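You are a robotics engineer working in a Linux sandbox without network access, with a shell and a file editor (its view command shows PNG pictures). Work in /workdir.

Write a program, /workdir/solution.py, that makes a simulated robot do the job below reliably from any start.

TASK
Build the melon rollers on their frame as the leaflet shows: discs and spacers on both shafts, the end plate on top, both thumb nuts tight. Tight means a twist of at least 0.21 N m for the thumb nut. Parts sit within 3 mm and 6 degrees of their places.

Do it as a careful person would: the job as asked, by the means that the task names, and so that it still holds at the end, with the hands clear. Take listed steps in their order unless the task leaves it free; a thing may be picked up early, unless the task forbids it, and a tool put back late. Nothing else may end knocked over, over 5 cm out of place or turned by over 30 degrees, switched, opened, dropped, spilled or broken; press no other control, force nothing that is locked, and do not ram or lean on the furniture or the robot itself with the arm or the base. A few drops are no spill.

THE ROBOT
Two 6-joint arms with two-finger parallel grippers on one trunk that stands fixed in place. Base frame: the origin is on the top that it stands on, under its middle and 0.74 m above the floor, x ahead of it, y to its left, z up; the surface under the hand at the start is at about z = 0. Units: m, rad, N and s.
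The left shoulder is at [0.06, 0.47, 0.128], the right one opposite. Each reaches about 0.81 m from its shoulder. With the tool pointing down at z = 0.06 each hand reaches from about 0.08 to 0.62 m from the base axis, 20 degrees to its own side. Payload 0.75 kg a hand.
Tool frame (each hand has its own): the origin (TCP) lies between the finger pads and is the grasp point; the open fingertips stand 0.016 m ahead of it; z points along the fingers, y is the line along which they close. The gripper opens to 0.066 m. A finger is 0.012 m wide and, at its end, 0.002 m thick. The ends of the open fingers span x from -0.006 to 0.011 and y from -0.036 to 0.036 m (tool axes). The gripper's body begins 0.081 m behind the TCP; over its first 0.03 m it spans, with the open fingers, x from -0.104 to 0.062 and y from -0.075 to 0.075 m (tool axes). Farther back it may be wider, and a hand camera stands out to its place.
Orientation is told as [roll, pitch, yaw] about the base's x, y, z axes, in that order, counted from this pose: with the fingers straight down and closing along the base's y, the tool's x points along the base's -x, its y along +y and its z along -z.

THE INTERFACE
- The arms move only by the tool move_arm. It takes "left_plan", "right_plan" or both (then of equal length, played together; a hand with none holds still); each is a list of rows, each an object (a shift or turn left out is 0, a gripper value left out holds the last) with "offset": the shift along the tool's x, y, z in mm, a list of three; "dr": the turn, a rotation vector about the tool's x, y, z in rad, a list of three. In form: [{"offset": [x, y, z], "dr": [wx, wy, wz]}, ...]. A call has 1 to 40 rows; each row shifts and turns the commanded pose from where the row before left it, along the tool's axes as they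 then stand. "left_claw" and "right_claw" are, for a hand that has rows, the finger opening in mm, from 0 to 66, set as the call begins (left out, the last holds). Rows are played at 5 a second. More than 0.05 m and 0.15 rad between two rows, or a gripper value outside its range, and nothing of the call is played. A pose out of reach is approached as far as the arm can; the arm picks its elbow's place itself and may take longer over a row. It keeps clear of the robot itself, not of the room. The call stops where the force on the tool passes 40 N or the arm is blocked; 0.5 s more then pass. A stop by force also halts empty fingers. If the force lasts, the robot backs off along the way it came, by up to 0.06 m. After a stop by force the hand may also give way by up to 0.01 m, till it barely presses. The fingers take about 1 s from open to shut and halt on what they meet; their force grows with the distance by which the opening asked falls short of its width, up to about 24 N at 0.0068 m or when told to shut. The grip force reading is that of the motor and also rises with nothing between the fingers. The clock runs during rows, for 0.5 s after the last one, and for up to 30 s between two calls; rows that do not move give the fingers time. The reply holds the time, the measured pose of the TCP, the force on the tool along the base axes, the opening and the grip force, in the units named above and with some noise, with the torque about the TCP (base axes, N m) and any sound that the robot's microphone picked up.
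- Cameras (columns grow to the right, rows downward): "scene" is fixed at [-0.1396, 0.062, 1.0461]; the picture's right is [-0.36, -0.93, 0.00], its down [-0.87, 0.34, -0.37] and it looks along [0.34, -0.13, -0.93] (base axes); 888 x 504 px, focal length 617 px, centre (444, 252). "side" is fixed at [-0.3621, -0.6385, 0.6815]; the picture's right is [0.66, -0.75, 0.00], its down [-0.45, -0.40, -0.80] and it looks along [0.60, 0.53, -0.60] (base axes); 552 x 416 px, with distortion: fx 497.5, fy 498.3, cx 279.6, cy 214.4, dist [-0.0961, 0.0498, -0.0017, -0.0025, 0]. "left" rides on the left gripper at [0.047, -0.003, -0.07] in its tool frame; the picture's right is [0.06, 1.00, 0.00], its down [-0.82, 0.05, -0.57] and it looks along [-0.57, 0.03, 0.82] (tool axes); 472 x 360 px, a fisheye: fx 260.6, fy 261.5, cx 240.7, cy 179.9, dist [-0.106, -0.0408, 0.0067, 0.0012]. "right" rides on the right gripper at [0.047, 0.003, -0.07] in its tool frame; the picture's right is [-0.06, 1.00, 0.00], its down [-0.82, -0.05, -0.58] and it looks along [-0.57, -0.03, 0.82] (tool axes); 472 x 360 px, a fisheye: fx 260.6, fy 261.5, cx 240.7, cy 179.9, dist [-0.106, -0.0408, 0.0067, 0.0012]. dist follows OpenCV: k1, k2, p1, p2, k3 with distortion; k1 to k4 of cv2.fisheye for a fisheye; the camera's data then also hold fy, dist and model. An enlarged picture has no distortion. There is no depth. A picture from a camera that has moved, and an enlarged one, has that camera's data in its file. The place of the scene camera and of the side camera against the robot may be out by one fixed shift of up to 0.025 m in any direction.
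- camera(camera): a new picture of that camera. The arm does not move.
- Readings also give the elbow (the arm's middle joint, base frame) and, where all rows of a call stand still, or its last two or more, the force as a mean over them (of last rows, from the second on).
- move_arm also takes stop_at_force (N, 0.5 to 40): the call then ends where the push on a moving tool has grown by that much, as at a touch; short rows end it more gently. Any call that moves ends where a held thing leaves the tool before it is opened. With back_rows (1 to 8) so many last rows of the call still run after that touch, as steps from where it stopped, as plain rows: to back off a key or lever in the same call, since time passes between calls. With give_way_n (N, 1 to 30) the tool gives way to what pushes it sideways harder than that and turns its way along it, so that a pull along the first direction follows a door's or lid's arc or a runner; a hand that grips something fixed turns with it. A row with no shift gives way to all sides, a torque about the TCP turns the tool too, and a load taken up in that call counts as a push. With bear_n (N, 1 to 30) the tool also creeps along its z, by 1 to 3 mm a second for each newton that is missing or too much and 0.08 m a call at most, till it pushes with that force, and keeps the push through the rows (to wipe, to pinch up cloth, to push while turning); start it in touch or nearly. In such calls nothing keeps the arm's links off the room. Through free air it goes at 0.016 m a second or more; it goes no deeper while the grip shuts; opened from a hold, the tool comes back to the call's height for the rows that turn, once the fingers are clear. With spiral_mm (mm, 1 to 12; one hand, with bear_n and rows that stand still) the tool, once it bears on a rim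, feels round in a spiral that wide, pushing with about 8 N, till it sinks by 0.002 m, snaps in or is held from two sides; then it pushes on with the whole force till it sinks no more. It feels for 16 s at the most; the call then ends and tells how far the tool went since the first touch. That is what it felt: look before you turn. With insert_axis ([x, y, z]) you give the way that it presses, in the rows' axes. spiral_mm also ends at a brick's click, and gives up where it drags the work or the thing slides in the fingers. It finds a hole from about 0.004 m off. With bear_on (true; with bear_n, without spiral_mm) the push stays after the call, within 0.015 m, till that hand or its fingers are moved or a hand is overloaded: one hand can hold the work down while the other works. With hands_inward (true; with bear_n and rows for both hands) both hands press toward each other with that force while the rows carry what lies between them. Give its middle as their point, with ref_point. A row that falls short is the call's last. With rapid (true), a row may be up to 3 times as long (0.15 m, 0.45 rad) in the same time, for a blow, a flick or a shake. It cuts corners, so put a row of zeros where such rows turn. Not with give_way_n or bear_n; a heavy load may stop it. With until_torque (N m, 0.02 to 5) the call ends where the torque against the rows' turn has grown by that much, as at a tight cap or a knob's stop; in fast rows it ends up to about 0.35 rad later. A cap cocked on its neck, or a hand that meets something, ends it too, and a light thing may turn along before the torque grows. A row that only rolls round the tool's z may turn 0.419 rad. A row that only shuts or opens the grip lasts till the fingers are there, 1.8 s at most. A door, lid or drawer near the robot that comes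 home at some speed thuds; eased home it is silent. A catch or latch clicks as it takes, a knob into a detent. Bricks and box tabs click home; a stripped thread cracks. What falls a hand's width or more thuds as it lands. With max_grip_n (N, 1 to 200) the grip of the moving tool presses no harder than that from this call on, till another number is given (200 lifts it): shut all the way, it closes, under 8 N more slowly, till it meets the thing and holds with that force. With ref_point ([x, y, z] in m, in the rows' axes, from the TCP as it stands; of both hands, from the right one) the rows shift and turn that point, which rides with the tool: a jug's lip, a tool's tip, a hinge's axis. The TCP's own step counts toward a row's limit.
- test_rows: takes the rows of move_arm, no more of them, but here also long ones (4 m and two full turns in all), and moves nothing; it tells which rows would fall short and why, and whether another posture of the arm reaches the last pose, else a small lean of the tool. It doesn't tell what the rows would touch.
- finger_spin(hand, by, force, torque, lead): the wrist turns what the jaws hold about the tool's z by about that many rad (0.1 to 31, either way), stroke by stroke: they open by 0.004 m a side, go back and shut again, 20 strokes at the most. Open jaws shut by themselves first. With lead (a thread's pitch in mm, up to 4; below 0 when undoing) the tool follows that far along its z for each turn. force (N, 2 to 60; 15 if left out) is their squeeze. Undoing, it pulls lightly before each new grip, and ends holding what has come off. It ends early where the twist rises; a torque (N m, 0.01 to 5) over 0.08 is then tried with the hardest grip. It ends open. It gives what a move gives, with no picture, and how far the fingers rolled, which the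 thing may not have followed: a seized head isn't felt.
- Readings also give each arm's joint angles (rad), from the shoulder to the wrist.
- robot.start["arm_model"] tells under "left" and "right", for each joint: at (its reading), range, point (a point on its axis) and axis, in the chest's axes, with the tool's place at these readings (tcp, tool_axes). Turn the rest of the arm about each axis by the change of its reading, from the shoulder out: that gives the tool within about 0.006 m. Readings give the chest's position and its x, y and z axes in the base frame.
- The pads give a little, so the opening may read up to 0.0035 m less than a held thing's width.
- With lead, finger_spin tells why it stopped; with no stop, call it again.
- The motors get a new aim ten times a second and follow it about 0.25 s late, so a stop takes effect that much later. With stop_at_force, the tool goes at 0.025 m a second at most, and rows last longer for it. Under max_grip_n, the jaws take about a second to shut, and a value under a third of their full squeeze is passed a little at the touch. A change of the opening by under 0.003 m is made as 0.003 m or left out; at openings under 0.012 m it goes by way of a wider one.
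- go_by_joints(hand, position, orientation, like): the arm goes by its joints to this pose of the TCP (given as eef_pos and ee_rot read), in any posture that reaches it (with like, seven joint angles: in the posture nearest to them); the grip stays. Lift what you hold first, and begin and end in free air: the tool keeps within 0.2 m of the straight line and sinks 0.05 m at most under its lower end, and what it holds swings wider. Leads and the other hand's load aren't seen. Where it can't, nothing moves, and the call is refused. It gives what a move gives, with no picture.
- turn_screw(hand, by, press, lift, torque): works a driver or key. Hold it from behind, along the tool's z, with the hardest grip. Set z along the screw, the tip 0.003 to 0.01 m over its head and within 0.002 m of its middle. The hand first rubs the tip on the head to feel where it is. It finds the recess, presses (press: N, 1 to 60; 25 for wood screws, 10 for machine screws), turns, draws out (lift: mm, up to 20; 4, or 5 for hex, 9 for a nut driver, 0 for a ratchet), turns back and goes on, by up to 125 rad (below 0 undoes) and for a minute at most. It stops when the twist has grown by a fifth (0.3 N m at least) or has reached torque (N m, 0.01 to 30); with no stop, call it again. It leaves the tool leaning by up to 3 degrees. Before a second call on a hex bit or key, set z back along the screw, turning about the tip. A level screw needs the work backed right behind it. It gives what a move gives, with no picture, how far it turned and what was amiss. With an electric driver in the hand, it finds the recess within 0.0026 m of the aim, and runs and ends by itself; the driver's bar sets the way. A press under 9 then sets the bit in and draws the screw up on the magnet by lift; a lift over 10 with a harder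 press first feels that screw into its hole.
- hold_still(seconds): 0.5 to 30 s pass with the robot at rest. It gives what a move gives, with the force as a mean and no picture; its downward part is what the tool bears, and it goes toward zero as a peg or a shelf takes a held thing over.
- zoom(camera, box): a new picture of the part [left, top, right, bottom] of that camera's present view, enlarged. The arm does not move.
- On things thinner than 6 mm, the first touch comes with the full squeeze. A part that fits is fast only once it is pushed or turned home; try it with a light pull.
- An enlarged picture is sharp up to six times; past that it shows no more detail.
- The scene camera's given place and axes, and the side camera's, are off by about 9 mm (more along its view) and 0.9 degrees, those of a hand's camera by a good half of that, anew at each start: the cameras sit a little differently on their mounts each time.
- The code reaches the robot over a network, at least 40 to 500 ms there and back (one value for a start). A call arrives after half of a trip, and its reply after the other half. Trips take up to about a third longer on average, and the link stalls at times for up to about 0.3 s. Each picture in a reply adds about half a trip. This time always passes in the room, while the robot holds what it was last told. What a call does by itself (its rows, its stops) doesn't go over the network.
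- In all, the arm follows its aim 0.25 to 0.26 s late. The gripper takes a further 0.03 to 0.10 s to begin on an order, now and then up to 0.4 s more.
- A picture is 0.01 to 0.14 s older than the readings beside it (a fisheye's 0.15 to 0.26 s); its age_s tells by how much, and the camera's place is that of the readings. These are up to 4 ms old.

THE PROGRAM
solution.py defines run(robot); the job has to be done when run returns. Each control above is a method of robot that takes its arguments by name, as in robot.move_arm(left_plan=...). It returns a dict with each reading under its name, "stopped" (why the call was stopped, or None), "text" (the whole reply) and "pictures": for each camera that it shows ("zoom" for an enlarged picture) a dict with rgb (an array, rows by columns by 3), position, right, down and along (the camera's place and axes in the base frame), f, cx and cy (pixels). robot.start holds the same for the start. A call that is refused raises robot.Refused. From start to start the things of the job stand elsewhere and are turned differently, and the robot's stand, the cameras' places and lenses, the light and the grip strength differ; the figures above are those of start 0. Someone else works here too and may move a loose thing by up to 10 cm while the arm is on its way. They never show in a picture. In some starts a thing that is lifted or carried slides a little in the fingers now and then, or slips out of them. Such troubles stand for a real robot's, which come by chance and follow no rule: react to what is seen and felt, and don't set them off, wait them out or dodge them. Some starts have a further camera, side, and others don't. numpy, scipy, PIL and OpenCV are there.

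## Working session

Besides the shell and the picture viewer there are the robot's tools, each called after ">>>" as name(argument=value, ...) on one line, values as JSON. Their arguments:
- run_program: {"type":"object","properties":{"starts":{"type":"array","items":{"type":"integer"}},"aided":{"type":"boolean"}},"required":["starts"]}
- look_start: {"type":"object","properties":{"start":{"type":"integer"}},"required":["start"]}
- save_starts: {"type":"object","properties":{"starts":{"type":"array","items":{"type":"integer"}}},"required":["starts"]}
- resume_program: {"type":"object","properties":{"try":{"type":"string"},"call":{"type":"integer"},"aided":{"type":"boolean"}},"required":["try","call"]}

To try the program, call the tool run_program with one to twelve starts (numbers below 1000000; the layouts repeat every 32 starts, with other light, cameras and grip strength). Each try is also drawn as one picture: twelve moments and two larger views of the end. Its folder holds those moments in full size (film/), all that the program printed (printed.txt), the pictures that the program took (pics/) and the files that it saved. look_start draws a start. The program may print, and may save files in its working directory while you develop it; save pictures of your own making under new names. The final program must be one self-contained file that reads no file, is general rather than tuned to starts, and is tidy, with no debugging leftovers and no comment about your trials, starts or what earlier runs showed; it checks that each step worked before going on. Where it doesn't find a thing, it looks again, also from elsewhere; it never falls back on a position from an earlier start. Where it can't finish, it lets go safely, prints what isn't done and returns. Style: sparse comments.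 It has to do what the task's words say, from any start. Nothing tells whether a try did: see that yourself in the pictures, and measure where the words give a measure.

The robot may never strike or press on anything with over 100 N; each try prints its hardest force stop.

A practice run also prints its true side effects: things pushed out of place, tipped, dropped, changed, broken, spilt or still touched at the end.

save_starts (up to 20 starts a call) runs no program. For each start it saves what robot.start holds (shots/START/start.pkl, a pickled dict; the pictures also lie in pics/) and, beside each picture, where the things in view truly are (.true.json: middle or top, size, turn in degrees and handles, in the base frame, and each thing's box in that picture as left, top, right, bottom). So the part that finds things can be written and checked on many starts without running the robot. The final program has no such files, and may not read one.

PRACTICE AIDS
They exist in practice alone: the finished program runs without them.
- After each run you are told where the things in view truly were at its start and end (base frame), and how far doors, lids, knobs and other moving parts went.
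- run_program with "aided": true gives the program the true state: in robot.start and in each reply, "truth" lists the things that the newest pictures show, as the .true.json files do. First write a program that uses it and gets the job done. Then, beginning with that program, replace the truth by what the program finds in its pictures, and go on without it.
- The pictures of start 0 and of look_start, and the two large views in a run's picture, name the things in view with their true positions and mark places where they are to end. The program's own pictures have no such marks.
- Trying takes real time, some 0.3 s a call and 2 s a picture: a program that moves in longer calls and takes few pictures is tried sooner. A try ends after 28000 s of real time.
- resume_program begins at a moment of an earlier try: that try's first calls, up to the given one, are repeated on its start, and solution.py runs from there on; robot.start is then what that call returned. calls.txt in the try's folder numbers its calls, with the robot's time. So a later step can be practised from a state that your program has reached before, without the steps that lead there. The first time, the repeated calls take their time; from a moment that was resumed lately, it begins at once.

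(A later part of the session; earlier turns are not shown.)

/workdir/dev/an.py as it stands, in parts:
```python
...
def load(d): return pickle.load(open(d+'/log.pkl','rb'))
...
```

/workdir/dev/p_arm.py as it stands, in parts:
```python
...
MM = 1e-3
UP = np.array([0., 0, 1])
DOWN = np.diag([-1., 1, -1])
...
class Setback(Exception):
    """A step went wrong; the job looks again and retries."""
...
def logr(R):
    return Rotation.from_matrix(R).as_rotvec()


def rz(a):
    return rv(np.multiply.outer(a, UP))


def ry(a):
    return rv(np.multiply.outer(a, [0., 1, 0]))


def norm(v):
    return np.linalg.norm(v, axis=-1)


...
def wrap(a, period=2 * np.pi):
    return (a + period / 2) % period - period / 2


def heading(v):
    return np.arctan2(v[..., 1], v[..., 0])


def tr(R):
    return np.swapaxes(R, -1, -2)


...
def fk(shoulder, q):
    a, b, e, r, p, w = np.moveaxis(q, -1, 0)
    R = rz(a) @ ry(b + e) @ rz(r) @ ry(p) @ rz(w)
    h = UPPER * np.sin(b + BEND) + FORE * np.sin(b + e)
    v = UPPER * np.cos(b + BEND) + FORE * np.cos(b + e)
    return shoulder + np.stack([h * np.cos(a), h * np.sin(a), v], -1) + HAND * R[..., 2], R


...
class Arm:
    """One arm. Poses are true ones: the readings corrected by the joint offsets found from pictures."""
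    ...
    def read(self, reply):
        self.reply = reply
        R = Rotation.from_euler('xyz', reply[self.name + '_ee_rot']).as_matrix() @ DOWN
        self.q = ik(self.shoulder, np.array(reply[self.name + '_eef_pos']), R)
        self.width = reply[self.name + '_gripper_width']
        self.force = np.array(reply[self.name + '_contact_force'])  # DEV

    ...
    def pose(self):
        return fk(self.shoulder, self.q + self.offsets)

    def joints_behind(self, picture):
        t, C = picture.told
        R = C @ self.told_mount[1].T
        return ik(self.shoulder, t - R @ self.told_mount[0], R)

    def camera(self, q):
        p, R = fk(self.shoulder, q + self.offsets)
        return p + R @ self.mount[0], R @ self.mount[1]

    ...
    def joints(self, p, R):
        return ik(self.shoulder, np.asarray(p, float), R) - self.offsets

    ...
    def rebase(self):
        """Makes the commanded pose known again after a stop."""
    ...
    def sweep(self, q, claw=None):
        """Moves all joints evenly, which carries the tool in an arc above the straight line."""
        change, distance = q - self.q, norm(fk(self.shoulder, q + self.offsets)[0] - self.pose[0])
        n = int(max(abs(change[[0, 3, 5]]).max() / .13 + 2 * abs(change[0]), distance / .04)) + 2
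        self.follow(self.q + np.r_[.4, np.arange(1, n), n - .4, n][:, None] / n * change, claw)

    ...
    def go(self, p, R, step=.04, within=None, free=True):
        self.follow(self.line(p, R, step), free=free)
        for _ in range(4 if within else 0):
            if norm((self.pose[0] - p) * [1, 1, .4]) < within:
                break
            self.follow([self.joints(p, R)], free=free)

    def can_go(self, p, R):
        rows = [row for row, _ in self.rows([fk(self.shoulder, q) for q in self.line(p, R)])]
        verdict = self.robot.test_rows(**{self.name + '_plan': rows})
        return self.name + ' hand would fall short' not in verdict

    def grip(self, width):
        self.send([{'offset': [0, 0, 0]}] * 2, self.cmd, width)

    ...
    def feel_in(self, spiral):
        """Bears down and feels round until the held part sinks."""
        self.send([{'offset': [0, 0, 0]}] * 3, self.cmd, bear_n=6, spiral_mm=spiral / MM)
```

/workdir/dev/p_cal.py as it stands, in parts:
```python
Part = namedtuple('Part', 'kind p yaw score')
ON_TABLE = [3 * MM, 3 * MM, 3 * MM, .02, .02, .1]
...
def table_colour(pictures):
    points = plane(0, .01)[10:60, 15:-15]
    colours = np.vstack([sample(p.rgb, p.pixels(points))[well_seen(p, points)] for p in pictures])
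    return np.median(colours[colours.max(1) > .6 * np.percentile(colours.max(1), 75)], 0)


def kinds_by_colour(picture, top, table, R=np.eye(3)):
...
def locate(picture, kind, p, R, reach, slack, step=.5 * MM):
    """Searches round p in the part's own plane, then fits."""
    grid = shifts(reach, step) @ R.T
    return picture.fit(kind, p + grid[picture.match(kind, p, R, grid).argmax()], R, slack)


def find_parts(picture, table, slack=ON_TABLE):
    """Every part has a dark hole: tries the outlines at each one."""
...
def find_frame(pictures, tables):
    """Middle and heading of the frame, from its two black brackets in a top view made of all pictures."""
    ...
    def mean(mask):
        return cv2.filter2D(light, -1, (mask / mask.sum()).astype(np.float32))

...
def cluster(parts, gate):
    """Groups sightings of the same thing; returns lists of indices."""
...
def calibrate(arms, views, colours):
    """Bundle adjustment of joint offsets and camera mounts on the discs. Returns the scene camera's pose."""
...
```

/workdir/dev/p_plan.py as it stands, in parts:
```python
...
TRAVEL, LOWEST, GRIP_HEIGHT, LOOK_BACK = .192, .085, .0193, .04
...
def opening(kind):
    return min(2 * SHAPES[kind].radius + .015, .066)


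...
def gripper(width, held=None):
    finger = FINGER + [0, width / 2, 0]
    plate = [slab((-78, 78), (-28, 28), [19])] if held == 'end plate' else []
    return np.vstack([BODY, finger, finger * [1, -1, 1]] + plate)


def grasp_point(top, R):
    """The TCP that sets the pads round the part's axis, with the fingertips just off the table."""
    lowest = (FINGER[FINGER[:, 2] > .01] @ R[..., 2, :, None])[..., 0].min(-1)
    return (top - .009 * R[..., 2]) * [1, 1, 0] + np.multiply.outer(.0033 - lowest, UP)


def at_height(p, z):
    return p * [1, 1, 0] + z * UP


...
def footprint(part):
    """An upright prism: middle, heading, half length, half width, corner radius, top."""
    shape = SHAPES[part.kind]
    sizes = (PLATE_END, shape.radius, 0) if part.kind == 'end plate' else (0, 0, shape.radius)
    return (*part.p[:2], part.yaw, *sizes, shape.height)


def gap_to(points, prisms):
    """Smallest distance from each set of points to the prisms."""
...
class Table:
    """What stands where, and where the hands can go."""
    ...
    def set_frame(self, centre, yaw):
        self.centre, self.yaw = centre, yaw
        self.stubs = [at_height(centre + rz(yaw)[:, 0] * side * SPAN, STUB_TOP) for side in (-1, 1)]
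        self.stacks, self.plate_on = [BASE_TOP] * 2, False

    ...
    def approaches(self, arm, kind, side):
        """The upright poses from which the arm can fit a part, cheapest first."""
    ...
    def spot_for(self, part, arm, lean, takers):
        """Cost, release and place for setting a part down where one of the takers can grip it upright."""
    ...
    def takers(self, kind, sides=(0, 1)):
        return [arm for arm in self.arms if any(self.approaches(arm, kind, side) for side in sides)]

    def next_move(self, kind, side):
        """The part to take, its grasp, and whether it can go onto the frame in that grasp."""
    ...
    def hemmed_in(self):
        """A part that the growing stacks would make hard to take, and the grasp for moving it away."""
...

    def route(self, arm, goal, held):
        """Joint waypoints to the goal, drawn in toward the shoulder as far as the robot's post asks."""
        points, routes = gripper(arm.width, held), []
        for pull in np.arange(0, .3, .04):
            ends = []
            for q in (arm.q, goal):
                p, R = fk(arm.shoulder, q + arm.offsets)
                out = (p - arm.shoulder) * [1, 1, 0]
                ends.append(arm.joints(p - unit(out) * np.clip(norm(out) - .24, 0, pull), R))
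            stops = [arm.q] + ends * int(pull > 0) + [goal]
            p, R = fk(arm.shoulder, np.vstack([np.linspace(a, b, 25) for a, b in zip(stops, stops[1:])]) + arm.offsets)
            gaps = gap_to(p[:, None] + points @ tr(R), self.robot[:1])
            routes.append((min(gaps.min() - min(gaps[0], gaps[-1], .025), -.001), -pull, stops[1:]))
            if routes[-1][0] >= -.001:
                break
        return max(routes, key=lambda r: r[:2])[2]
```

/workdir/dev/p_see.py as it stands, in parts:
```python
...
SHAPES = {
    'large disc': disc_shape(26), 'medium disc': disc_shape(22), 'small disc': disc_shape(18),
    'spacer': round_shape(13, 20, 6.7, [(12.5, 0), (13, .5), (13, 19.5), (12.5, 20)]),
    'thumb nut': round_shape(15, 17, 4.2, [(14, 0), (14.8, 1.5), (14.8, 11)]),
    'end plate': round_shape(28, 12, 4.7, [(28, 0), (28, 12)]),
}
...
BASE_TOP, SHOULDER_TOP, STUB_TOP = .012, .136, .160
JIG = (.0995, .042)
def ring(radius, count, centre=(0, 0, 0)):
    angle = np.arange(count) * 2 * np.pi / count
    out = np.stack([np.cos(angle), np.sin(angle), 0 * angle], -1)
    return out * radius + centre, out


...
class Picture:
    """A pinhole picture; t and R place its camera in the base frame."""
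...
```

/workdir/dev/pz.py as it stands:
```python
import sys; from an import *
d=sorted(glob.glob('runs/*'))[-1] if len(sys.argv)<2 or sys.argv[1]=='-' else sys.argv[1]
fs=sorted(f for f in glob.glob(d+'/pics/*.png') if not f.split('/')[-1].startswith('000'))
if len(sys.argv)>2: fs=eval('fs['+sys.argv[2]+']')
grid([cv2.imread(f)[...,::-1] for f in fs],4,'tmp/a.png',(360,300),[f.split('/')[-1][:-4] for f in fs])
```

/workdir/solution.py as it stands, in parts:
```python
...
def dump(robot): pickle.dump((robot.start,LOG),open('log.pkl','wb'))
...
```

```bash
cd /workdir; cat > dev/p_job.py <<'E'


LAYERS = ['large disc', 'medium disc', 'small disc', 'spacer', 'small disc', 'medium disc', 'large disc']
STEPS = [(kind, side) for kind in LAYERS for side in (0, 1)] + [('end plate', 0), ('thumb nut', 0), ('thumb nut', 1)]
# Survey poses: waist (deg), radius, height, wrist roll (deg), lean (deg).
TOUR = [(0, .24, .24, -90, 0), (85, .27, .21, -140, 0), (52, .47, .21, -110, 0), (40, .30, .21, -60, -20),
        (50, .22, .11, -30, 0), (15, .32, .21, 0, 0), (85, .30, .24, 0, -15), (112, .30, .22, 10, 15),
        (75, .22, .11, 50, 0), (50, .46, .21, 20, 0), (60, .30, .21, 100, 15), (55, .44, .24, 140, 0)]
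WIDE = [90, 0, 390, 230]
PLATE_TOP, PITCH, TIGHT = SHOULDER_TOP + .012, 1.25 * MM, .21


class Stuck(Exception):
    """The job cannot go on."""


class Job:
    def __init__(self, robot):
        self.robot = robot
        self.arms = [Arm(robot, 'left'), Arm(robot, 'right')]
        self.table = Table(self.arms)
        self.scene, self.colours = None, {}
        self.todo, self.offered = list(STEPS), False

    # Moving about

    def rise(self, arm):
        p, R = arm.pose
        if p[2] < TRAVEL - .006:
            arm.go(at_height(p, TRAVEL), R, step=.03)

    def drive(self, arm, p, R, claw=None):
        self.rise(arm)
        for q in self.table.route(arm, arm.joints(p, R)):
            arm.sweep(q, claw)

    def park(self, arm):
        rest = at_height(arm.shoulder + [.22, 0, 0], .25)
        if norm(arm.pose[0] - rest) > .03:
            self.drive(arm, rest, DOWN, .066)

    def travel(self, arm, p, R, claw=None):
        for other in self.arms:
            if other is not arm:
                self.park(other)
        self.drive(arm, p, R, claw)

    # Looking

    def zoom(self, arm, box=WIDE, state='loose'):
        picture = Picture(self.robot.zoom(camera=arm.name, box=box)['pictures']['zoom'], arm.name, state)
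        arm.q = arm.joints_behind(picture)
        picture.t, picture.R = arm.camera(arm.q)
        return picture

    def overview(self):
        for arm in self.arms:
            self.park(arm)
        size = np.array(self.robot.start['pictures']['scene']['rgb'].shape[1::-1])
        pictures = []
        for corner in np.array([[0, 0], [0, .45], [.45, 0], [.45, .45]]):
            box = np.r_[corner * size, (corner + .55) * size].astype(int).tolist()
            pictures.append(Picture(self.robot.zoom(camera='scene', box=box)['pictures']['zoom'], 'scene'))
            pictures[-1].t, pictures[-1].R = self.scene or pictures[-1].told
        return pictures

    def tour(self, arm):
        pictures, inward = [], -np.sign(arm.shoulder[1])
        for waist, radius, height, roll, lean in TOUR:
            waist, roll, lean = np.radians([inward * waist, inward * roll, lean])
            p = at_height(arm.shoulder + radius * rz(waist)[:, 0], height)
            arm.sweep(arm.joints(p, rz(waist - roll) @ ry(-lean) @ DOWN), .066)
            pictures.append(self.zoom(arm))
        self.park(arm)
        return pictures

    def survey(self):
        """Looks at the whole table from many sides, and maps it anew."""
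        views = {'scene': self.overview(), **{arm.name: self.tour(arm) for arm in self.arms}}
        pictures = sum(views.values(), [])
        if self.scene is None:
            self.colours = {name: table_colour(views[name]) for name in views}
            self.scene = calibrate(self.arms, views, self.colours)
        if self.table.centre is None:
            frame = find_frame(pictures, [self.colours[picture.camera] for picture in pictures])
            if frame is None:
                raise Setback('the frame was not found')
            self.table.set_frame(*frame)
        self.table.parts = []
        self.notice(pictures, 1)
        note('map', sorted((p.kind[:3], (p.p[:2] * 1e3).round().astype(int).tolist(), round(p.score, 1)) for p in self.table.parts))  # DEV

    def notice(self, pictures, least=.55):
        """Adds to the map what the pictures show in places that it holds to be empty."""
        table = self.table
        seen = [part for picture in pictures for part in find_parts(picture, self.colours[picture.camera])]
        groups = [sorted((seen[i] for i in group), key=lambda part: -part.score) for group in cluster(seen, .012)]
        merged = [group[0]._replace(p=at_height(np.median([part.p for part in group], 0), SHAPES[group[0].kind].height),
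                                    score=sum(part.score for part in group)) for group in groups]
        count = len(table.parts)
        for part in sorted(merged, key=lambda part: -part.score):
            taken = [footprint(other) for other in table.parts] + [(*table.centre[:2], table.yaw, *JIG, 0, 1)]
            if part.score > least and gap_to(at_height(part.p, 0)[None], taken) > .005:
                table.parts.append(part)
                note('noticed', part.kind, part.p * 1e3, part.score) if len(pictures) < 9 else 0  # DEV
        return len(table.parts) > count

    def find_stub(self, arm, side, picture=None):
        stub = self.table.stubs[side]
        picture = picture or self.zoom(arm, arm.box(ring(.014, 8, stub)[0]))
        kind = 'stub in plate' if self.table.plate_on else 'stub'
        p, _, score = locate(picture, kind, stub, np.eye(3), 7 * MM, [2 * MM, 2 * MM, MM, .01, .01, .01], .3 * MM)
        note('stub', side, (p - stub) * 1e3, round(score, 2))  # DEV
        if score < .25:
            raise Setback('the shaft was not found')
        self.table.stubs[side] = at_height(p, STUB_TOP)
        return self.table.stubs[side]

    def in_hand(self, arm):
        """Pose of the held part's top in the tool's axes."""
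        shape, plate = SHAPES[arm.held], arm.held == 'end plate'
        p, R = arm.pose
        top = (shape.height - GRIP_HEIGHT) * UP
        picture = self.zoom(arm, WIDE if plate else arm.box(p + ring(shape.radius + .008, 8, top)[0] @ DOWN @ R.T), 'held')
        picture.t, picture.R = DOWN @ arm.mount[0], DOWN @ arm.mount[1]
        top, axes, score = locate(picture, arm.held, top, np.eye(3), 6 * MM,
                                  [2 * MM, MM, 2 * MM, .005, .05 if plate else .005, .02])
        note('held', arm.held, top * 1e3, np.degrees(logr(axes)), round(score, 2)); spy(self, arm, top, picture)  # DEV
        if score < .4:
            raise Setback('the part sits badly in the fingers')
        return DOWN @ top, DOWN @ axes

    def seated(self, kind, side):
        """Whether the part is seen to lie on top of its stack."""
        table, shape = self.table, SHAPES[kind]
        way = min((way for arm in self.arms for way in table.approaches(arm, kind, side)),
                  key=lambda way: way.cost + abs(way.arm.joints(way.p, way.R) - way.arm.q).sum())
        arm = way.arm
        if kind == 'end plate':
            self.travel(arm, way.p + .02 * UP, way.R, .066)
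            picture = self.zoom(arm)
            top = at_height(way.p, PLATE_TOP)
        else:
            self.travel(arm, way.p - .7 * LOOK_BACK * way.R[:, 0], way.R)
            top = at_height(way.p, table.stacks[side] + shape.height)
            picture = self.zoom(arm, arm.box(np.vstack([ring(shape.radius + .004, 8, top)[0],
                                                        ring(.012, 8, table.stubs[side])[0]])), 'stacked')
            top = at_height(self.find_stub(arm, side, picture), top[2])
        p, axes, score = locate(picture, kind, top, rz(table.yaw), 2 * MM, [MM, MM, 4 * MM, .02, .02, .02])
        kinds = kinds_by_colour(picture, p, self.colours[arm.name])
        note('seated', kind, side, (p - top) * 1e3, np.degrees(logr(rz(-table.yaw) @ axes)), round(score, 2), kinds)  # DEV
        return score > .4 and norm(p - top) < 4 * MM and (kind in kinds or kind == 'end plate')

    # Handling

    def pick(self, part, grasp):
        table, arm, R, shape = self.table, grasp.arm, grasp.R, SHAPES[part.kind]
        note('pick', arm.reply['time'], part.kind, arm.name, part.p * 1e3, 'lean', round(np.degrees(grasp.lean)), 'cost', round(grasp.cost, 1))  # DEV
        self.travel(arm, at_height(grasp.p, TRAVEL), R, opening(part.kind))
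        if self.notice([self.zoom(arm)]):
            raise Setback('something has moved')
        if not arm.can_go(grasp.p, R):
            table.refused.append((arm, grasp.p, R))
            raise Setback('the arm cannot go there')
        arm.go(grasp.p + .03 * UP, R)
        picture = self.zoom(arm)
        top, axes, score = locate(picture, part.kind, part.p, rz(part.yaw), 8 * MM, ON_TABLE)
        note('close', (top - part.p) * 1e3, round(score, 2))  # DEV
        table.parts = [other for other in table.parts if other is not part]
        if score < .45:
            self.rise(arm)
            self.notice([picture, self.zoom(arm)])
            raise Setback('the part is no longer there')
        seen = part._replace(p=at_height(top, shape.height))
        if part.kind == 'end plate':
            seen = seen._replace(yaw=heading(axes[:, 0]))
        table.parts.append(seen)
        if norm(seen.p - part.p) > 6 * MM or abs(wrap(seen.yaw - part.yaw)) > .1:
            raise Setback('the part has shifted')
        R = rz(seen.yaw - part.yaw) @ R
        p = grasp_point(seen.p, R)
        arm.go(p + .02 * UP, R, within=MM)
        arm.go(p, R, step=.008, within=MM)
        note('at', (arm.pose[0] - p) * 1e3, arm.force)  # DEV
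        arm.grip(0)
        if not self.fits(arm, part.kind):
            raise Setback('the fingers missed the part')
        table.parts.pop()
        arm.held, arm.lean = part.kind, grasp.lean
        self.rise(arm)

    def fits(self, arm, kind):
        return -.0045 < arm.width - 2 * SHAPES[kind].radius < .002

    def release(self, arm, width):
        arm.held = None
        arm.grip(width)
        self.rise(arm)

    def set_down(self, arm, takers):
        part = Part(arm.held, SHAPES[arm.held].height * UP, 0, 1)
        _, put, spot = self.table.spot_for(part, arm, arm.lean, takers)
        if put is None:
            raise Stuck('there is no free place for the ' + arm.held)
        note('put', spot.p * 1e3)  # DEV
        self.travel(arm, at_height(put.p, TRAVEL), put.R)
        if self.notice([self.zoom(arm)]):
            raise Setback('something has moved')
        if not arm.can_go(put.p, put.R):
            self.table.refused.append((arm, put.p, put.R))
            raise Setback('the arm cannot go there')
        arm.go(put.p + .015 * UP, put.R)
        arm.go(put.p, put.R, step=.005, free=False)
        self.table.parts.append(spot)
        self.release(arm, opening(part.kind))

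    def free_hands(self):
        for arm in self.arms:
            if arm.adrift:
                arm.rebase()
            if arm.held and self.fits(arm, arm.held):
                self.set_down(arm, self.table.takers(arm.held))
            elif arm.held or arm.pose[0][2] < TRAVEL - .01:
                self.release(arm, min(max(arm.width + .012, .04), .066))

    def fetch(self, kind, side):
        """Returns the arm that holds the part upright, after moving the part into its reach if need be."""
        for _ in range(4):
            move = self.table.next_move(kind, side)
            if move is None:
                self.notice(self.overview())
                move = self.table.next_move(kind, side)
            if move is None:
                self.survey()
                move = self.table.next_move(kind, side)
            if move is None:
                raise Stuck(f'no {kind} was found within reach')
            part, grasp, direct = move
            self.pick(part, grasp)
            if direct:
                return grasp.arm
            self.set_down(grasp.arm, self.table.takers(kind, [side]))
        raise Setback('the part did not come within reach')

    # Fitting

    def aim(self, arm, side):
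        """Measures the shaft and the held part. Returns the tool's pose that sets the part's underside on the stub."""
        table, kind = self.table, arm.held
        way = min(table.approaches(arm, kind, side), key=lambda way: way.cost + .05 * abs(arm.joints(way.p, way.R) - arm.q)[5])
        if kind == 'thumb nut':
            way = min(table.approaches(arm, kind, side), key=lambda way: way.cost + .3 * arm.joints(way.p, way.R)[5])
        self.offered = True
        if kind == 'end plate':
            self.travel(arm, way.p, way.R)
            target, span = np.mean(table.stubs, 0), table.stubs[1] - table.stubs[0]
            wanted = rz(heading(way.R @ DOWN[0]) + wrap(heading(span) - heading(way.R @ DOWN[0]), np.pi))
        else:
            self.travel(arm, way.p - LOOK_BACK * way.R[:, 0], way.R)
            target, wanted = self.find_stub(arm, side), way.R @ DOWN
        top, axes = self.in_hand(arm)
        R = wanted @ axes.T
        return target + SHAPES[kind].height * UP - R @ top, R

    def lower(self, arm, p, R, spiral):
        """Lowers the held part over an edge, feeling for the way if it catches there."""
        arm.go(p, R, step=.004, free=False)
        note('lower', (arm.pose[0] - p) * 1e3, arm.force)  # DEV
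        if arm.pose[0][2] < p[2] + .005:
            return p
        caught = arm.pose[0][2]
        arm.feel_in(spiral)
        note('spiral', (arm.pose[0] - p) * 1e3, arm.reply['stopped'])  # DEV
        if arm.pose[0][2] > caught - .003:
            raise Setback('the part did not go on')
        return arm.pose[0]

    def thread(self, arm, side):
        kind = arm.held
        touch, R = self.aim(arm, side)
        arm.go(touch + .007 * UP, R, within=.5 * MM)
        p = self.lower(arm, touch - .01 * UP, R, 4 * MM)
        shoulder, seat = (touch[2] - STUB_TOP + z for z in (SHOULDER_TOP, self.table.stacks[side]))
        if p[2] > shoulder:
            arm.go(at_height(p, shoulder + .005), R, step=.005, within=.4 * MM, free=False)
            p = self.lower(arm, at_height(p, shoulder - .011), R, 3 * MM)
        arm.held = None
        if p[2] > max(LOWEST, seat + .002):
            arm.go(at_height(p, max(LOWEST, seat + .002)), R, step=.008, free=False)
        note('down', (arm.pose[0] - at_height(p, max(LOWEST, seat + .002))) * 1e3, arm.force)  # DEV
        self.release(arm, opening(kind))

    def measure_span(self):
        """Both stubs, from the pose in which the plate will be set on."""
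        for arm in self.table.takers('end plate')[:1]:
            way = self.table.approaches(arm, 'end plate', 0)[0]
            self.travel(arm, way.p, way.R, .066)
            for side in (0, 1):
                self.find_stub(arm, side)

    def cap(self, arm):
        touch, R = self.aim(arm, 0)
        arm.go(touch + .007 * UP, R, within=.5 * MM)
        p = self.lower(arm, touch - .01 * UP, R, 3 * MM)
        arm.held = None
        arm.go(at_height(p, touch[2] - STUB_TOP + SHOULDER_TOP - .001), R, step=.004, free=False)
        note('down', (arm.pose[0] - at_height(p, touch[2] - STUB_TOP + SHOULDER_TOP)) * 1e3, arm.force)  # DEV
        self.release(arm, .066)

    def stroke_range(self, arm, p):
        """The longest stretch of wrist angles in which the hand turns clear of the robot."""
        q = np.tile(arm.joints(p, DOWN), (57, 1))
        q[:, 5] = np.linspace(-2.8, 2.8, len(q))
        p, R = fk(arm.shoulder, q + arm.offsets)
        runs, _ = ndi.label(gap_to(p[:, None] + gripper(.044) @ tr(R), self.table.robot) > .015)
        return q[runs == np.bincount(runs[runs > 0]).argmax(), 5][[0, -1]]

    def start_nut(self, arm, side):
        touch, R = self.aim(arm, side)
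        arm.go(touch + .007 * UP, R, within=.5 * MM)
        arm.go(touch - .006 * UP, R, step=.003, free=False)
        note('nut on', (arm.pose[0] - touch) * 1e3, arm.force)  # DEV
        if arm.pose[0][2] > touch[2] - .002:
            arm.feel_in(3 * MM)
            note('spiral', (arm.pose[0] - touch) * 1e3, arm.reply['stopped'])  # DEV
            if arm.pose[0][2] > touch[2] - .002:
                raise Setback('the nut did not go on')
        arm.held = None
        arm.roll(min(1.5, self.stroke_range(arm, touch)[1] - arm.q[5]), .3, PITCH)
        self.release(arm, .044)

    def tighten(self, arm, side):
        stub, turned = self.table.stubs[side], 0
        low, high = self.stroke_range(arm, stub)

        def regrip(angle):
            arm.grip(.044)
            arm.roll(angle - arm.q[5])
            p = at_height(stub, max(STUB_TOP - .004 - PITCH * turned / (2 * np.pi), PLATE_TOP) + GRIP_HEIGHT)
            R = rz(heading(arm.pose[1] @ DOWN[0])) @ DOWN
            if norm((arm.pose[0] - p) * [1, 1, .4]) > .6 * MM:
                arm.go(p, R, step=.01, within=.6 * MM)
            arm.grip(0)
            if not self.fits(arm, 'thumb nut'):
                raise Setback('the nut is not on its shaft')

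        self.travel(arm, at_height(stub, TRAVEL), rz(heading(arm.pose[1] @ DOWN[0])) @ DOWN, .044)
        while turned < 70:
            regrip(low)
            before = arm.q[5]
            stopped = arm.roll(high - before, lead=PITCH, until_torque=.15)
            turned += arm.q[5] - before
            note('stroke', round(turned, 1), (arm.pose[0] - stub) * 1e3, arm.width, arm.reply[arm.name + '_ft_torque'], arm.force, stopped and stopped[:60])  # DEV
            if stopped:
                break
        for _ in range(3):
            regrip((low + high) / 2)
            arm.roll(.3, .1)
            note('twist', (arm.pose[0] - stub) * 1e3, arm.width, arm.reply[arm.name + '_ft_torque'], arm.force)  # DEV
        self.release(arm, .044)

    def add(self, kind, side):
        table = self.table
        self.offered = False
        for _ in range(10):
            try:
                self.free_hands()
                if self.offered and (kind == 'thumb nut' or self.seated(kind, side)):
                    table.plate_on |= kind == 'end plate'
                    table.stacks[side] += SHAPES[kind].height * (kind in LAYERS)
                    return
                self.offered = False
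                if kind == 'end plate':
                    self.measure_span()
                arm = self.fetch(kind, side)
                if kind == 'end plate':
                    self.cap(arm)
                elif kind == 'thumb nut':
                    self.start_nut(arm, side)
                    self.tighten(arm, side)
                else:
                    self.thread(arm, side)
            except Setback as setback:
                note('SETBACK', [a.reply['time'] for a in self.arms], str(setback)[:150])  # DEV
        raise Stuck(f'the {kind} would not go on')

    def prepare(self):
        for _ in range(12):
            try:
                self.free_hands()
                if self.table.centre is None:
                    self.survey()
                move = self.table.hemmed_in()
                if move is None:
                    return
                self.pick(*move)
            except Setback as setback:
                note('SETBACK', [a.reply['time'] for a in self.arms], str(setback)[:150])  # DEV
        if self.table.centre is None:
            raise Stuck('the frame was not found')

    def build(self):
        self.prepare()
        while self.todo:
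            save(self)  # DEV
            self.add(*self.todo[0])
            self.todo.pop(0)


def run(robot):
    job = Job(robot)
    job = restore(job)  # DEV
    try:
        job.build()
    except Stuck as why:
        print(f'Stopped: {why}. Not done:', ', '.join(f'{kind} (shaft {side + 1})' for kind, side in job.todo))
    for arm in job.arms:
        job.park(arm)
    finish(job)  # DEV
E
cat > dev/dbg.py <<'E'


import pickle, os, io, sys
np.set_printoptions(linewidth=200, suppress=True, precision=1)
LOGF = open('log.txt', 'w')
SPY = []
BRIEF = []
def note(*a):
    print(*a, file=LOGF, flush=True)
    if a[0] in ('SETBACK', 'sound', 'noticed'): BRIEF.append(' '.join(map(str, a))[:110])
    if a[0] == 'spiral': BRIEF.append('sp')
def spy(job, arm, top, picture):
    T = [t for t in arm.reply.get('truth') or []]
def save(job):
    note('STEP', job.todo[0], max(a.reply['time'] for a in job.arms))
    keep = job.robot
    job.robot = None
    for a in job.arms: a.robot = None
    t = max(a.reply['time'] for a in job.arms)
    state = dict(todo=job.todo, scene=job.scene, colours=job.colours, arms=[dict(a.__dict__, reply=None) for a in job.arms],
                 table=dict(job.table.__dict__, arms=None, refused=[], parts=[tuple(p) for p in job.table.parts]))
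    pickle.dump(state, open('state%02d.pkl' % (len(STEPS) - len(job.todo)), 'wb'))
    job.robot = keep
    for a in job.arms: a.robot = keep
def restore(job): return job
def finish(job):
    print('time', max(a.reply['time'] for a in job.arms), 'left', len(job.todo), '|'.join(BRIEF)[-900:])
E
sed -i 's/def route(self, arm, goal, held):/def route(self, arm, goal):/; s/gripper(arm.width, held), \[\]/gripper(arm.width, arm.held), []/' dev/p_plan.py
cat > dev/mk.sh <<'E'
cd /workdir/dev; cat p_arm.py p_see.py p_cal.py p_plan.py p_job.py dbg.py $@ > ../solution.py; python -m pyflakes ../solution.py 2>/dev/null; python -c "compile(open('/workdir/solution.py').read(),'s','exec')"; wc -l ../solution.py
E
bash dev/mk.sh
```

```text
1196 ../solution.py
```

>>> run_program(starts=[0])

```text
start 0: the program ran to its end; ended at 317 s after 200 calls; force stops 0; side effects: none; picture: runs/017_start0/film.png
truly, at the start (base frame, m): large disc middle [0.068, -0.318, 0.009], turned 75.0 degrees; large disc middle [0.183, 0.231, 0.009], turned -59.0 degrees; medium disc middle [0.154, -0.344, 0.009], turned -88.0 degrees; medium disc middle [0.251, 0.117, 0.009], turned -142.0 degrees; small disc middle [0.353, 0.149, 0.009], turned -31.0 degrees; small disc middle [0.354, -0.49, 0.009], turned 153.0 degrees; spacer sleeve middle [0.432, 0.166, 0.01], turned 151.0 degrees; spacer sleeve middle [0.156, 0.363, 0.01], turned -83.0 degrees; small disc middle [0.238, -0.167, 0.009], turned 10.0 degrees; small disc middle [0.234, -0.236, 0.009], turned 53.0 degrees; medium disc middle [0.043, 0.294, 0.009], turned -42.0 degrees; medium disc middle [0.412, -0.087, 0.009], turned 121.0 degrees; large disc middle [0.4, 0.276, 0.009], turned -25.0 degrees; large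 disc middle [0.396, -0.235, 0.009], turned -74.0 degrees; end plate middle [0.32, -0.042, 0.006], turned -84.0 degrees; thumb nut middle [0.422, 0.036, 0.009], turned 8.0 degrees
truly, at the end (base frame, m): large disc middle [0.113, -0.298, 0.009], turned 135.0 degrees; large disc middle [0.183, 0.231, 0.009], turned -59.0 degrees; medium disc middle [0.154, -0.344, 0.009], turned -88.0 degrees; medium disc middle [0.251, 0.117, 0.009], turned -142.0 degrees; small disc middle [0.353, 0.149, 0.009], turned -31.0 degrees; small disc middle [0.354, -0.49, 0.009], turned 153.0 degrees; spacer sleeve middle [0.432, 0.166, 0.01], turned 151.0 degrees; spacer sleeve middle [0.156, 0.363, 0.01], turned -83.0 degrees; small disc middle [0.238, -0.167, 0.009], turned 10.0 degrees; small disc middle [0.234, -0.236, 0.009], turned 53.0 degrees; medium disc middle [0.043, 0.294, 0.009], turned -42.0 degrees; medium disc middle [0.412, -0.087, 0.009], turned 121.0 degrees; large disc middle [0.4, 0.276, 0.009], turned -25.0 degrees; large disc middle [0.396, -0.235, 0.009], turned -74.0 degrees; end plate middle [0.098, -0.081, 0.006], turned -90.0 degrees; thumb nut middle [0.422, 0.036, 0.009], turned 8.0 degrees
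Stopped: the large disc would not go on. Not done: large disc (shaft 1), large disc (shaft 2), medium disc (shaft 1), medium disc (shaft 2), small disc (shaft 1), small disc (shaft 2), spacer (shaft 1), spacer (shaft 2), small disc (shaft 1), small disc (shaft 2), medium disc (shaft 1), medium disc (shaft 2), large disc (shaft 1), large disc (shaft 2), end plate (shaft 1), thumb nut (shaft 1), thumb nut (shaft 2)
time 316.9 left 17 SETBACK [58.0, 163.8] the fingers missed the part|SETBACK [58.0, 181.5] the fingers missed the part|SETBACK [58.0, 199.1] the fingers missed the part|SETBACK [58.0, 214.5] the fingers missed the part|SETBACK [58.0, 229.5] the fingers missed the part|SETBACK [58.0, 245.6] the fingers missed the part|SETBACK [58.0, 262.1] the fingers missed the part|SETBACK [58.0, 276.5] the fingers missed the part|SETBACK [58.0, 291.4] the fingers missed the part|SETBACK [58.0, 309.7] the fingers missed the part
```

```bash
cd /workdir; ls runs/017_start0 | head -20; cut -c1-600 runs/017_start0/log.txt | head -40; sed -n 75,100p runs/017_start0/calls.txt | cut -c1-200
```

```text
calls.txt
film
film.png
log.txt
pics
printed.txt
solution.py
state00.pkl
cal 112 12 [ 0.9 -0.2 -0.1 -2.4  0.2 -1.5] [-0.4  0.3 -0.3  1.1  0.  -0.2] 0.44
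frame 0.71836084 [ 0.2 -0.   0. ] 90.0
map [('end', [321, -42], np.float64(5.3)), ('lar', [69, -316], np.float64(6.1)), ('lar', [184, 231], np.float64(7.1)), ('lar', [396, -234], np.float64(7.9)), ('lar', [401, 276], np.float64(7.3)), ('med', [44, 293], np.float64(6.6)), ('med', [154, -343], np.float64(7.6)), ('med', [252, 117], np.float64(9.1)), ('med', [413, -87], np.float64(6.5)), ('sma', [235, -235], np.float64(10.4)), ('sma', [239, -166], np.float64(10.6)), ('sma', [354, 148], np.float64(8.3)), ('sma', [355, -489], np.float64(4.3)), ('spa', [156, 363], np.float64(7.2)), ('spa', [433, 165], np.float64(6.2)), ('thu', [339, -349]
pick 108.2 end plate right [320.7 -41.8  12. ] lean 0 cost 1.1
close [ 0.7  0.6 -0.9] 0.94
at [ 0.3 -0.1  2.1] [ -5.4 -11.7  -3.2]
put [100. -80.  12.]
STEP ('large disc', 0) 151.0
pick 151.0 large disc right [  69.4 -316.5   17. ] lean 0 cost 0.0
close [ 0.  -0.3  1.6] 0.86
at [-0.2  0.1  0.2] [-1.7  3.5 -4.1]
SETBACK [58.0, 163.8] the fingers missed the part
pick 167.7 large disc right [  69.4 -316.8   17. ] lean 0 cost 0.0
close [ 0.1 -0.2  1.9] 0.86
at [-0.5 -1.4  0.1] [ 0.8  3.1 -1.2]
SETBACK [58.0, 181.5] the fingers missed the part
pick 185.3 large disc right [  69.5 -317.    17. ] lean 0 cost 0.0
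close [-0.8  0.   1.5] 0.85
at [-0.2 -0.1  1.3] [-2.5 -2.1  1.2]
SETBACK [58.0, 199.1] the fingers missed the part
pick 203.3 large disc right [  68.7 -316.9   17. ] lean 0 cost 0.0
close [-0.2  0.4  1.9] 0.86
at [-0.  -0.2  0.1] [ 1.   2.7 -1.5]
SETBACK [58.0, 214.5] the fingers missed the part
pick 218.3 large disc right [  68.5 -316.6   17. ] lean 0 cost 0.0
close [-0.5 -0.1  1.9] 0.85
at [0.5 0.3 0.3] [-1.8  4.2 -8. ]
SETBACK [58.0, 229.5] the fingers missed the part
pick 233.3 large disc right [  68.  -316.7   17. ] lean 0 cost 0.0
close [0.8 0.3 2. ] 0.88
at [-0.  -0.7  0.8] [ 1.6 -3.8 -5.7]
SETBACK [58.0, 245.6] the fingers missed the part
pick 249.4 large disc right [  68.8 -316.3   17. ] lean 0 cost 0.0
close [ 0.2 -0.1  1.8] 0.87
at [-0.2 -0.3  0.6] [-1.5  6.9 -6. ]
SETBACK [58.0, 262.1] the fingers missed the part
pick 266.3 large disc right [  69.  -316.4   17. ] lean 0 cost 0.0
close [-0.5  0.4  2. ] 0.85
at [ 0.5 -0.1  1.7] [ 1.9  1.9 -3.3]
SETBACK [58.0, 276.5] the fingers missed the part
75 154.3 s zoom
76 154.6 s test_rows
77 156.8 s move_arm
78 156.8 s zoom
79 158.1 s move_arm
80 159.7 s move_arm
81 160.9 s move_arm
82 162.1 s move_arm
83 163.8 s move_arm
84 165.0 s move_arm
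85 167.7 s move_arm
86 169.5 s move_arm
87 169.6 s zoom
88 169.9 s test_rows
89 172.1 s move_arm
90 172.2 s zoom
91 173.4 s move_arm
92 175.1 s move_arm
93 176.5 s move_arm
94 177.7 s move_arm
95 178.9 s move_arm
96 180.1 s move_arm
97 181.5 s move_arm
98 182.7 s move_arm
99 185.3 s move_arm
100 187.1 s move_arm
```

```bash
cd /workdir; python - <<'E'
s=open('dev/p_job.py').read()
s=s.replace('''        self.scene, self.colours = None, {}
''','''        self.scene, self.colours = None, {}
        self.scene_size = np.array(robot.start['pictures']['scene']['rgb'].shape[1::-1])
''')
s=s.replace('''        size = np.array(self.robot.start['pictures']['scene']['rgb'].shape[1::-1])
''','')
s=s.replace("np.r_[corner * size, (corner + .55) * size].astype(int).tolist()","(np.r_[corner, corner + .55] * np.tile(self.scene_size, 2)).astype(int).tolist()")
s=s.replace('''    job = Job(robot)
    job = restore(job)  # DEV
''','''    robot = Proxy(robot)  # DEV
    job = Job(robot)
    restore(job)  # DEV
''')
s=s.replace('''        arm.grip(0)
        if not self.fits(arm, part.kind):''','''        arm.grip(0)
        note('grip', arm.width, arm.reply[arm.name + '_grasp_force'])  # DEV
        if not self.fits(arm, part.kind):''')
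s=s.replace("round(p.score, 1))","round(float(p.score), 1))")
open('dev/p_job.py','w').write(s)
E
cat > dev/dbg.py <<'E'


import pickle, os, io, sys
np.set_printoptions(linewidth=200, suppress=True, precision=1)
LOGF = open('log.txt', 'w')
BRIEF = []
RESUME = None
CALLS = [0]
class Proxy:
    def __init__(self, robot):
        self._r = robot
        self.start = robot.start
        if RESUME:
            self.state = pickle.load(open(RESUME, 'rb')); self.start = self.state['start']; CALLS[0] = self.state['call']
        self.Refused = robot.Refused
    def __getattr__(self, name):
        f = getattr(self._r, name)
        def g(**k):
            CALLS[0] += 1
            return f(**k)
        return g
def note(*a):
    print(CALLS[0], *a, file=LOGF, flush=True)
    if a[0] in ('SETBACK', 'sound', 'noticed'): BRIEF.append(' '.join(map(str, a))[:80])
    if a[0] == 'spiral': BRIEF.append('sp')
def spy(job, arm, top, picture): pass
def save(job):
    note('STEP', len(STEPS) - len(job.todo), job.todo[0], max(a.reply['time'] for a in job.arms))
    start = dict(job.robot.start); start['pictures'] = {n: dict(p, rgb=np.zeros(p['rgb'].shape[:2] + (0,))) for n, p in start['pictures'].items()}
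    state = dict(start=start, call=CALLS[0], todo=job.todo, scene=job.scene, colours=job.colours,
                 arms=[{k: v for k, v in a.__dict__.items() if k not in ('robot', 'lens', 'reply')} for a in job.arms],
                 table=dict(job.table.__dict__, arms=None, refused=[], parts=[tuple(p) for p in job.table.parts]))
    pickle.dump(state, open('state%02d.pkl' % (len(STEPS) - len(job.todo)), 'wb'))
def restore(job):
    if not RESUME: return
    s = job.robot.state
    job.todo, job.scene, job.colours = s['todo'], s['scene'], s['colours']
    for a, d in zip(job.arms, s['arms']): a.__dict__.update(d)
    job.table.__dict__.update(s['table'], arms=job.arms, parts=[Part(*p) for p in s['table']['parts']])
def finish(job):
    print('time', max(a.reply['time'] for a in job.arms), 'left', len(job.todo), '|'.join(BRIEF)[-700:])
E
cat > dev/mk.sh <<'E'
cd /workdir/dev; cat p_arm.py p_see.py p_cal.py p_plan.py p_job.py dbg.py > ../solution.py
if [ -n "$1" ]; then echo "RESUME = '$(ls -d /workdir/runs/$1_*)/state$2.pkl'" >> ../solution.py; python -c "import pickle,glob;print('call',pickle.load(open(glob.glob('/workdir/runs/$1_*/state$2.pkl')[0],'rb'))['call'])"; fi
if [ -n "$3" ]; then echo "$3" >> ../solution.py; fi
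python -c "compile(open('/workdir/solution.py').read(),'s','exec')"
E
python dev/pz.py runs/017_start0 "33:41"; ls runs/017_start0/pics | sed -n 60,80p | tr '\n' ' '; grep -h "^grip\|^open" runs/*/printed.txt | cut -c1-200 | head
```

```text
064_zoom.png 066_zoom.json 066_zoom.png 069_zoom.json 069_zoom.png 074_zoom.json 074_zoom.png 077_zoom.json 077_zoom.png 086_zoom.json 086_zoom.png 094_zoom.json 094_zoom.png 097_zoom.json 097_zoom.png 108_zoom.json 108_zoom.png 111_zoom.json 111_zoom.png 123_zoom.json 123_zoom.png grip t 60.6 [ 395.7 -235.2   19.9]   F [-2.4 -0.3 -1.1] w 0.0 17.4  
grip t 61.8 [ 395.7 -235.2   20. ]   F [-1.6 -0.5 -2.9] w 0.0 17.0  
open t 81.4 [223.1 -97.7 176.3]   F [-1.2 -2.4 -0.9] w 0.0619 0.1  
grip t 12.6 [ 396.9 -234.4   19.8]   F [3.8 2.5 0.9] w 0.0463 22.1  
open t 47.7 [226.2 -92.9  81.3]   F [-2.1 -6.4 -2.6] w 0.0624 0.2  
grip t 58.1 [411.6 -85.8  18.2]   F [1.4 1.4 1. ] w 0.0399 23.3  
open t 86.5 [227.3 -92.9  83.5]   F [ 1.1  2.4 -1. ] w 0.054 0.0  
grip t 97.2 [ 234.1 -235.7   19.1]   F [0.2 1.2 0.5] w 0.0319 24.1  
open t 135.3 [226.4 -93.1  91.8]   F [-1.5 -3.6 -2.3] w 0.0463 0.0  
grip t 16.9 [320.3 -41.   19.2]   F [-0.3 -0.2  0.3] w 0.0557 24.1  
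```

View /workdir/runs/017_start0/film.png

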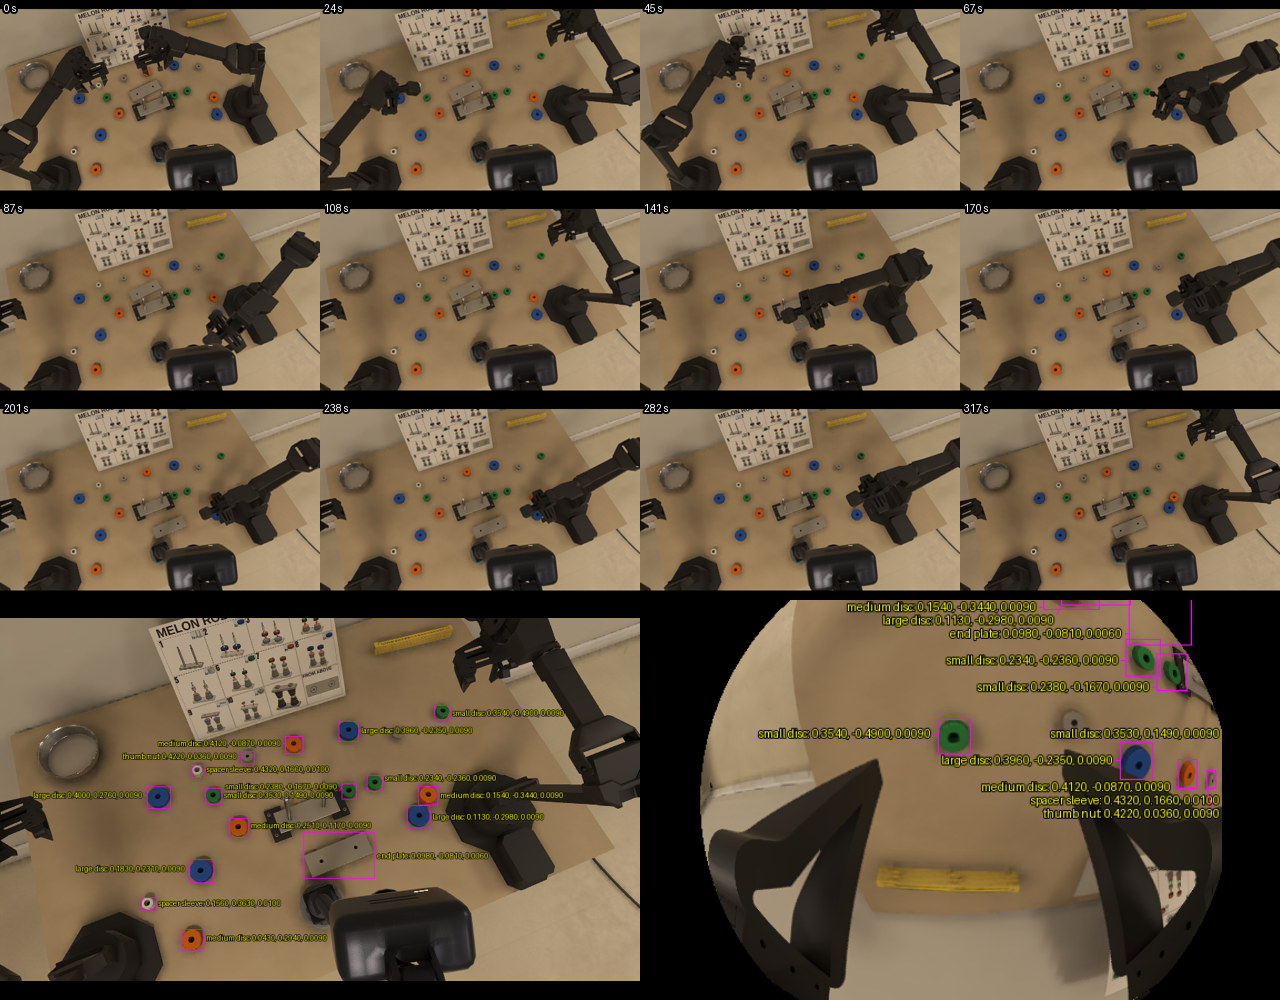

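```bash
cd /workdir; sed -i 's/return -.0045 < arm.width/return -.0075 < arm.width/' dev/p_job.py; bash dev/mk.sh
```

```text
(no output)
```

>>> run_program(starts=[0])

```text
start 0: the program ran to its end; ended at 734 s after 436 calls; force stops 0; side effects: none; picture: runs/018_start0/film.png
truly, at the start (base frame, m): large disc middle [0.068, -0.318, 0.009], turned 75.0 degrees; large disc middle [0.183, 0.231, 0.009], turned -59.0 degrees; medium disc middle [0.154, -0.344, 0.009], turned -88.0 degrees; medium disc middle [0.251, 0.117, 0.009], turned -142.0 degrees; small disc middle [0.353, 0.149, 0.009], turned -31.0 degrees; small disc middle [0.354, -0.49, 0.009], turned 153.0 degrees; spacer sleeve middle [0.432, 0.166, 0.01], turned 151.0 degrees; spacer sleeve middle [0.156, 0.363, 0.01], turned -83.0 degrees; small disc middle [0.238, -0.167, 0.009], turned 10.0 degrees; small disc middle [0.234, -0.236, 0.009], turned 53.0 degrees; medium disc middle [0.043, 0.294, 0.009], turned -42.0 degrees; medium disc middle [0.412, -0.087, 0.009], turned 121.0 degrees; large disc middle [0.4, 0.276, 0.009], turned -25.0 degrees; large disc middle [0.396, -0.235, 0.009], turned -74.0 degrees; end plate middle [0.32, -0.042, 0.006], turned -84.0 degrees; thumb nut middle [0.422, 0.036, 0.009], turned 8.0 degrees
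truly, at the end (base frame, m): large disc middle [0.225, -0.095, 0.021], turned 55.0 degrees; large disc middle [0.226, -0.007, 0.021], turned -30.0 degrees; medium disc middle [0.225, -0.095, 0.038], turned -65.0 degrees; medium disc middle [0.225, -0.007, 0.038], turned -105.0 degrees; small disc middle [0.225, -0.007, 0.055], turned -15.0 degrees; small disc middle [0.226, -0.006, 0.072], turned -136.0 degrees; spacer sleeve middle [0.432, 0.166, 0.01], turned 151.0 degrees; spacer sleeve middle [0.156, 0.363, 0.01], turned -83.0 degrees; small disc middle [0.226, -0.007, 0.089], turned 21.0 degrees; small disc middle [0.226, -0.094, 0.055], turned 77.0 degrees; medium disc middle [0.043, 0.294, 0.009], turned -42.0 degrees; medium disc middle [0.412, -0.087, 0.009], turned 121.0 degrees; large disc middle [0.4, 0.276, 0.009], turned -25.0 degrees; large disc middle [0.396, -0.235, 0.009], turned -74.0 degrees; end plate middle [0.098, -0.081, 0.006], turned -90.0 degrees; thumb nut middle [0.422, 0.036, 0.009], turned 8.0 degrees
Stopped: no small disc was found within reach. Not done: small disc (shaft 2), spacer (shaft 1), spacer (shaft 2), small disc (shaft 1), small disc (shaft 2), medium disc (shaft 1), medium disc (shaft 2), large disc (shaft 1), large disc (shaft 2), end plate (shaft 1), thumb nut (shaft 1), thumb nut (shaft 2)
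time 734.4 left 12 sp|sp|SETBACK [337.3, 318.8] the part sits badly in the fingers|sp|noticed small disc [ 347.4 -156.7   17. ] 1.6244739144475855|SETBACK [504.2, 583.3] the part is no longer there
```

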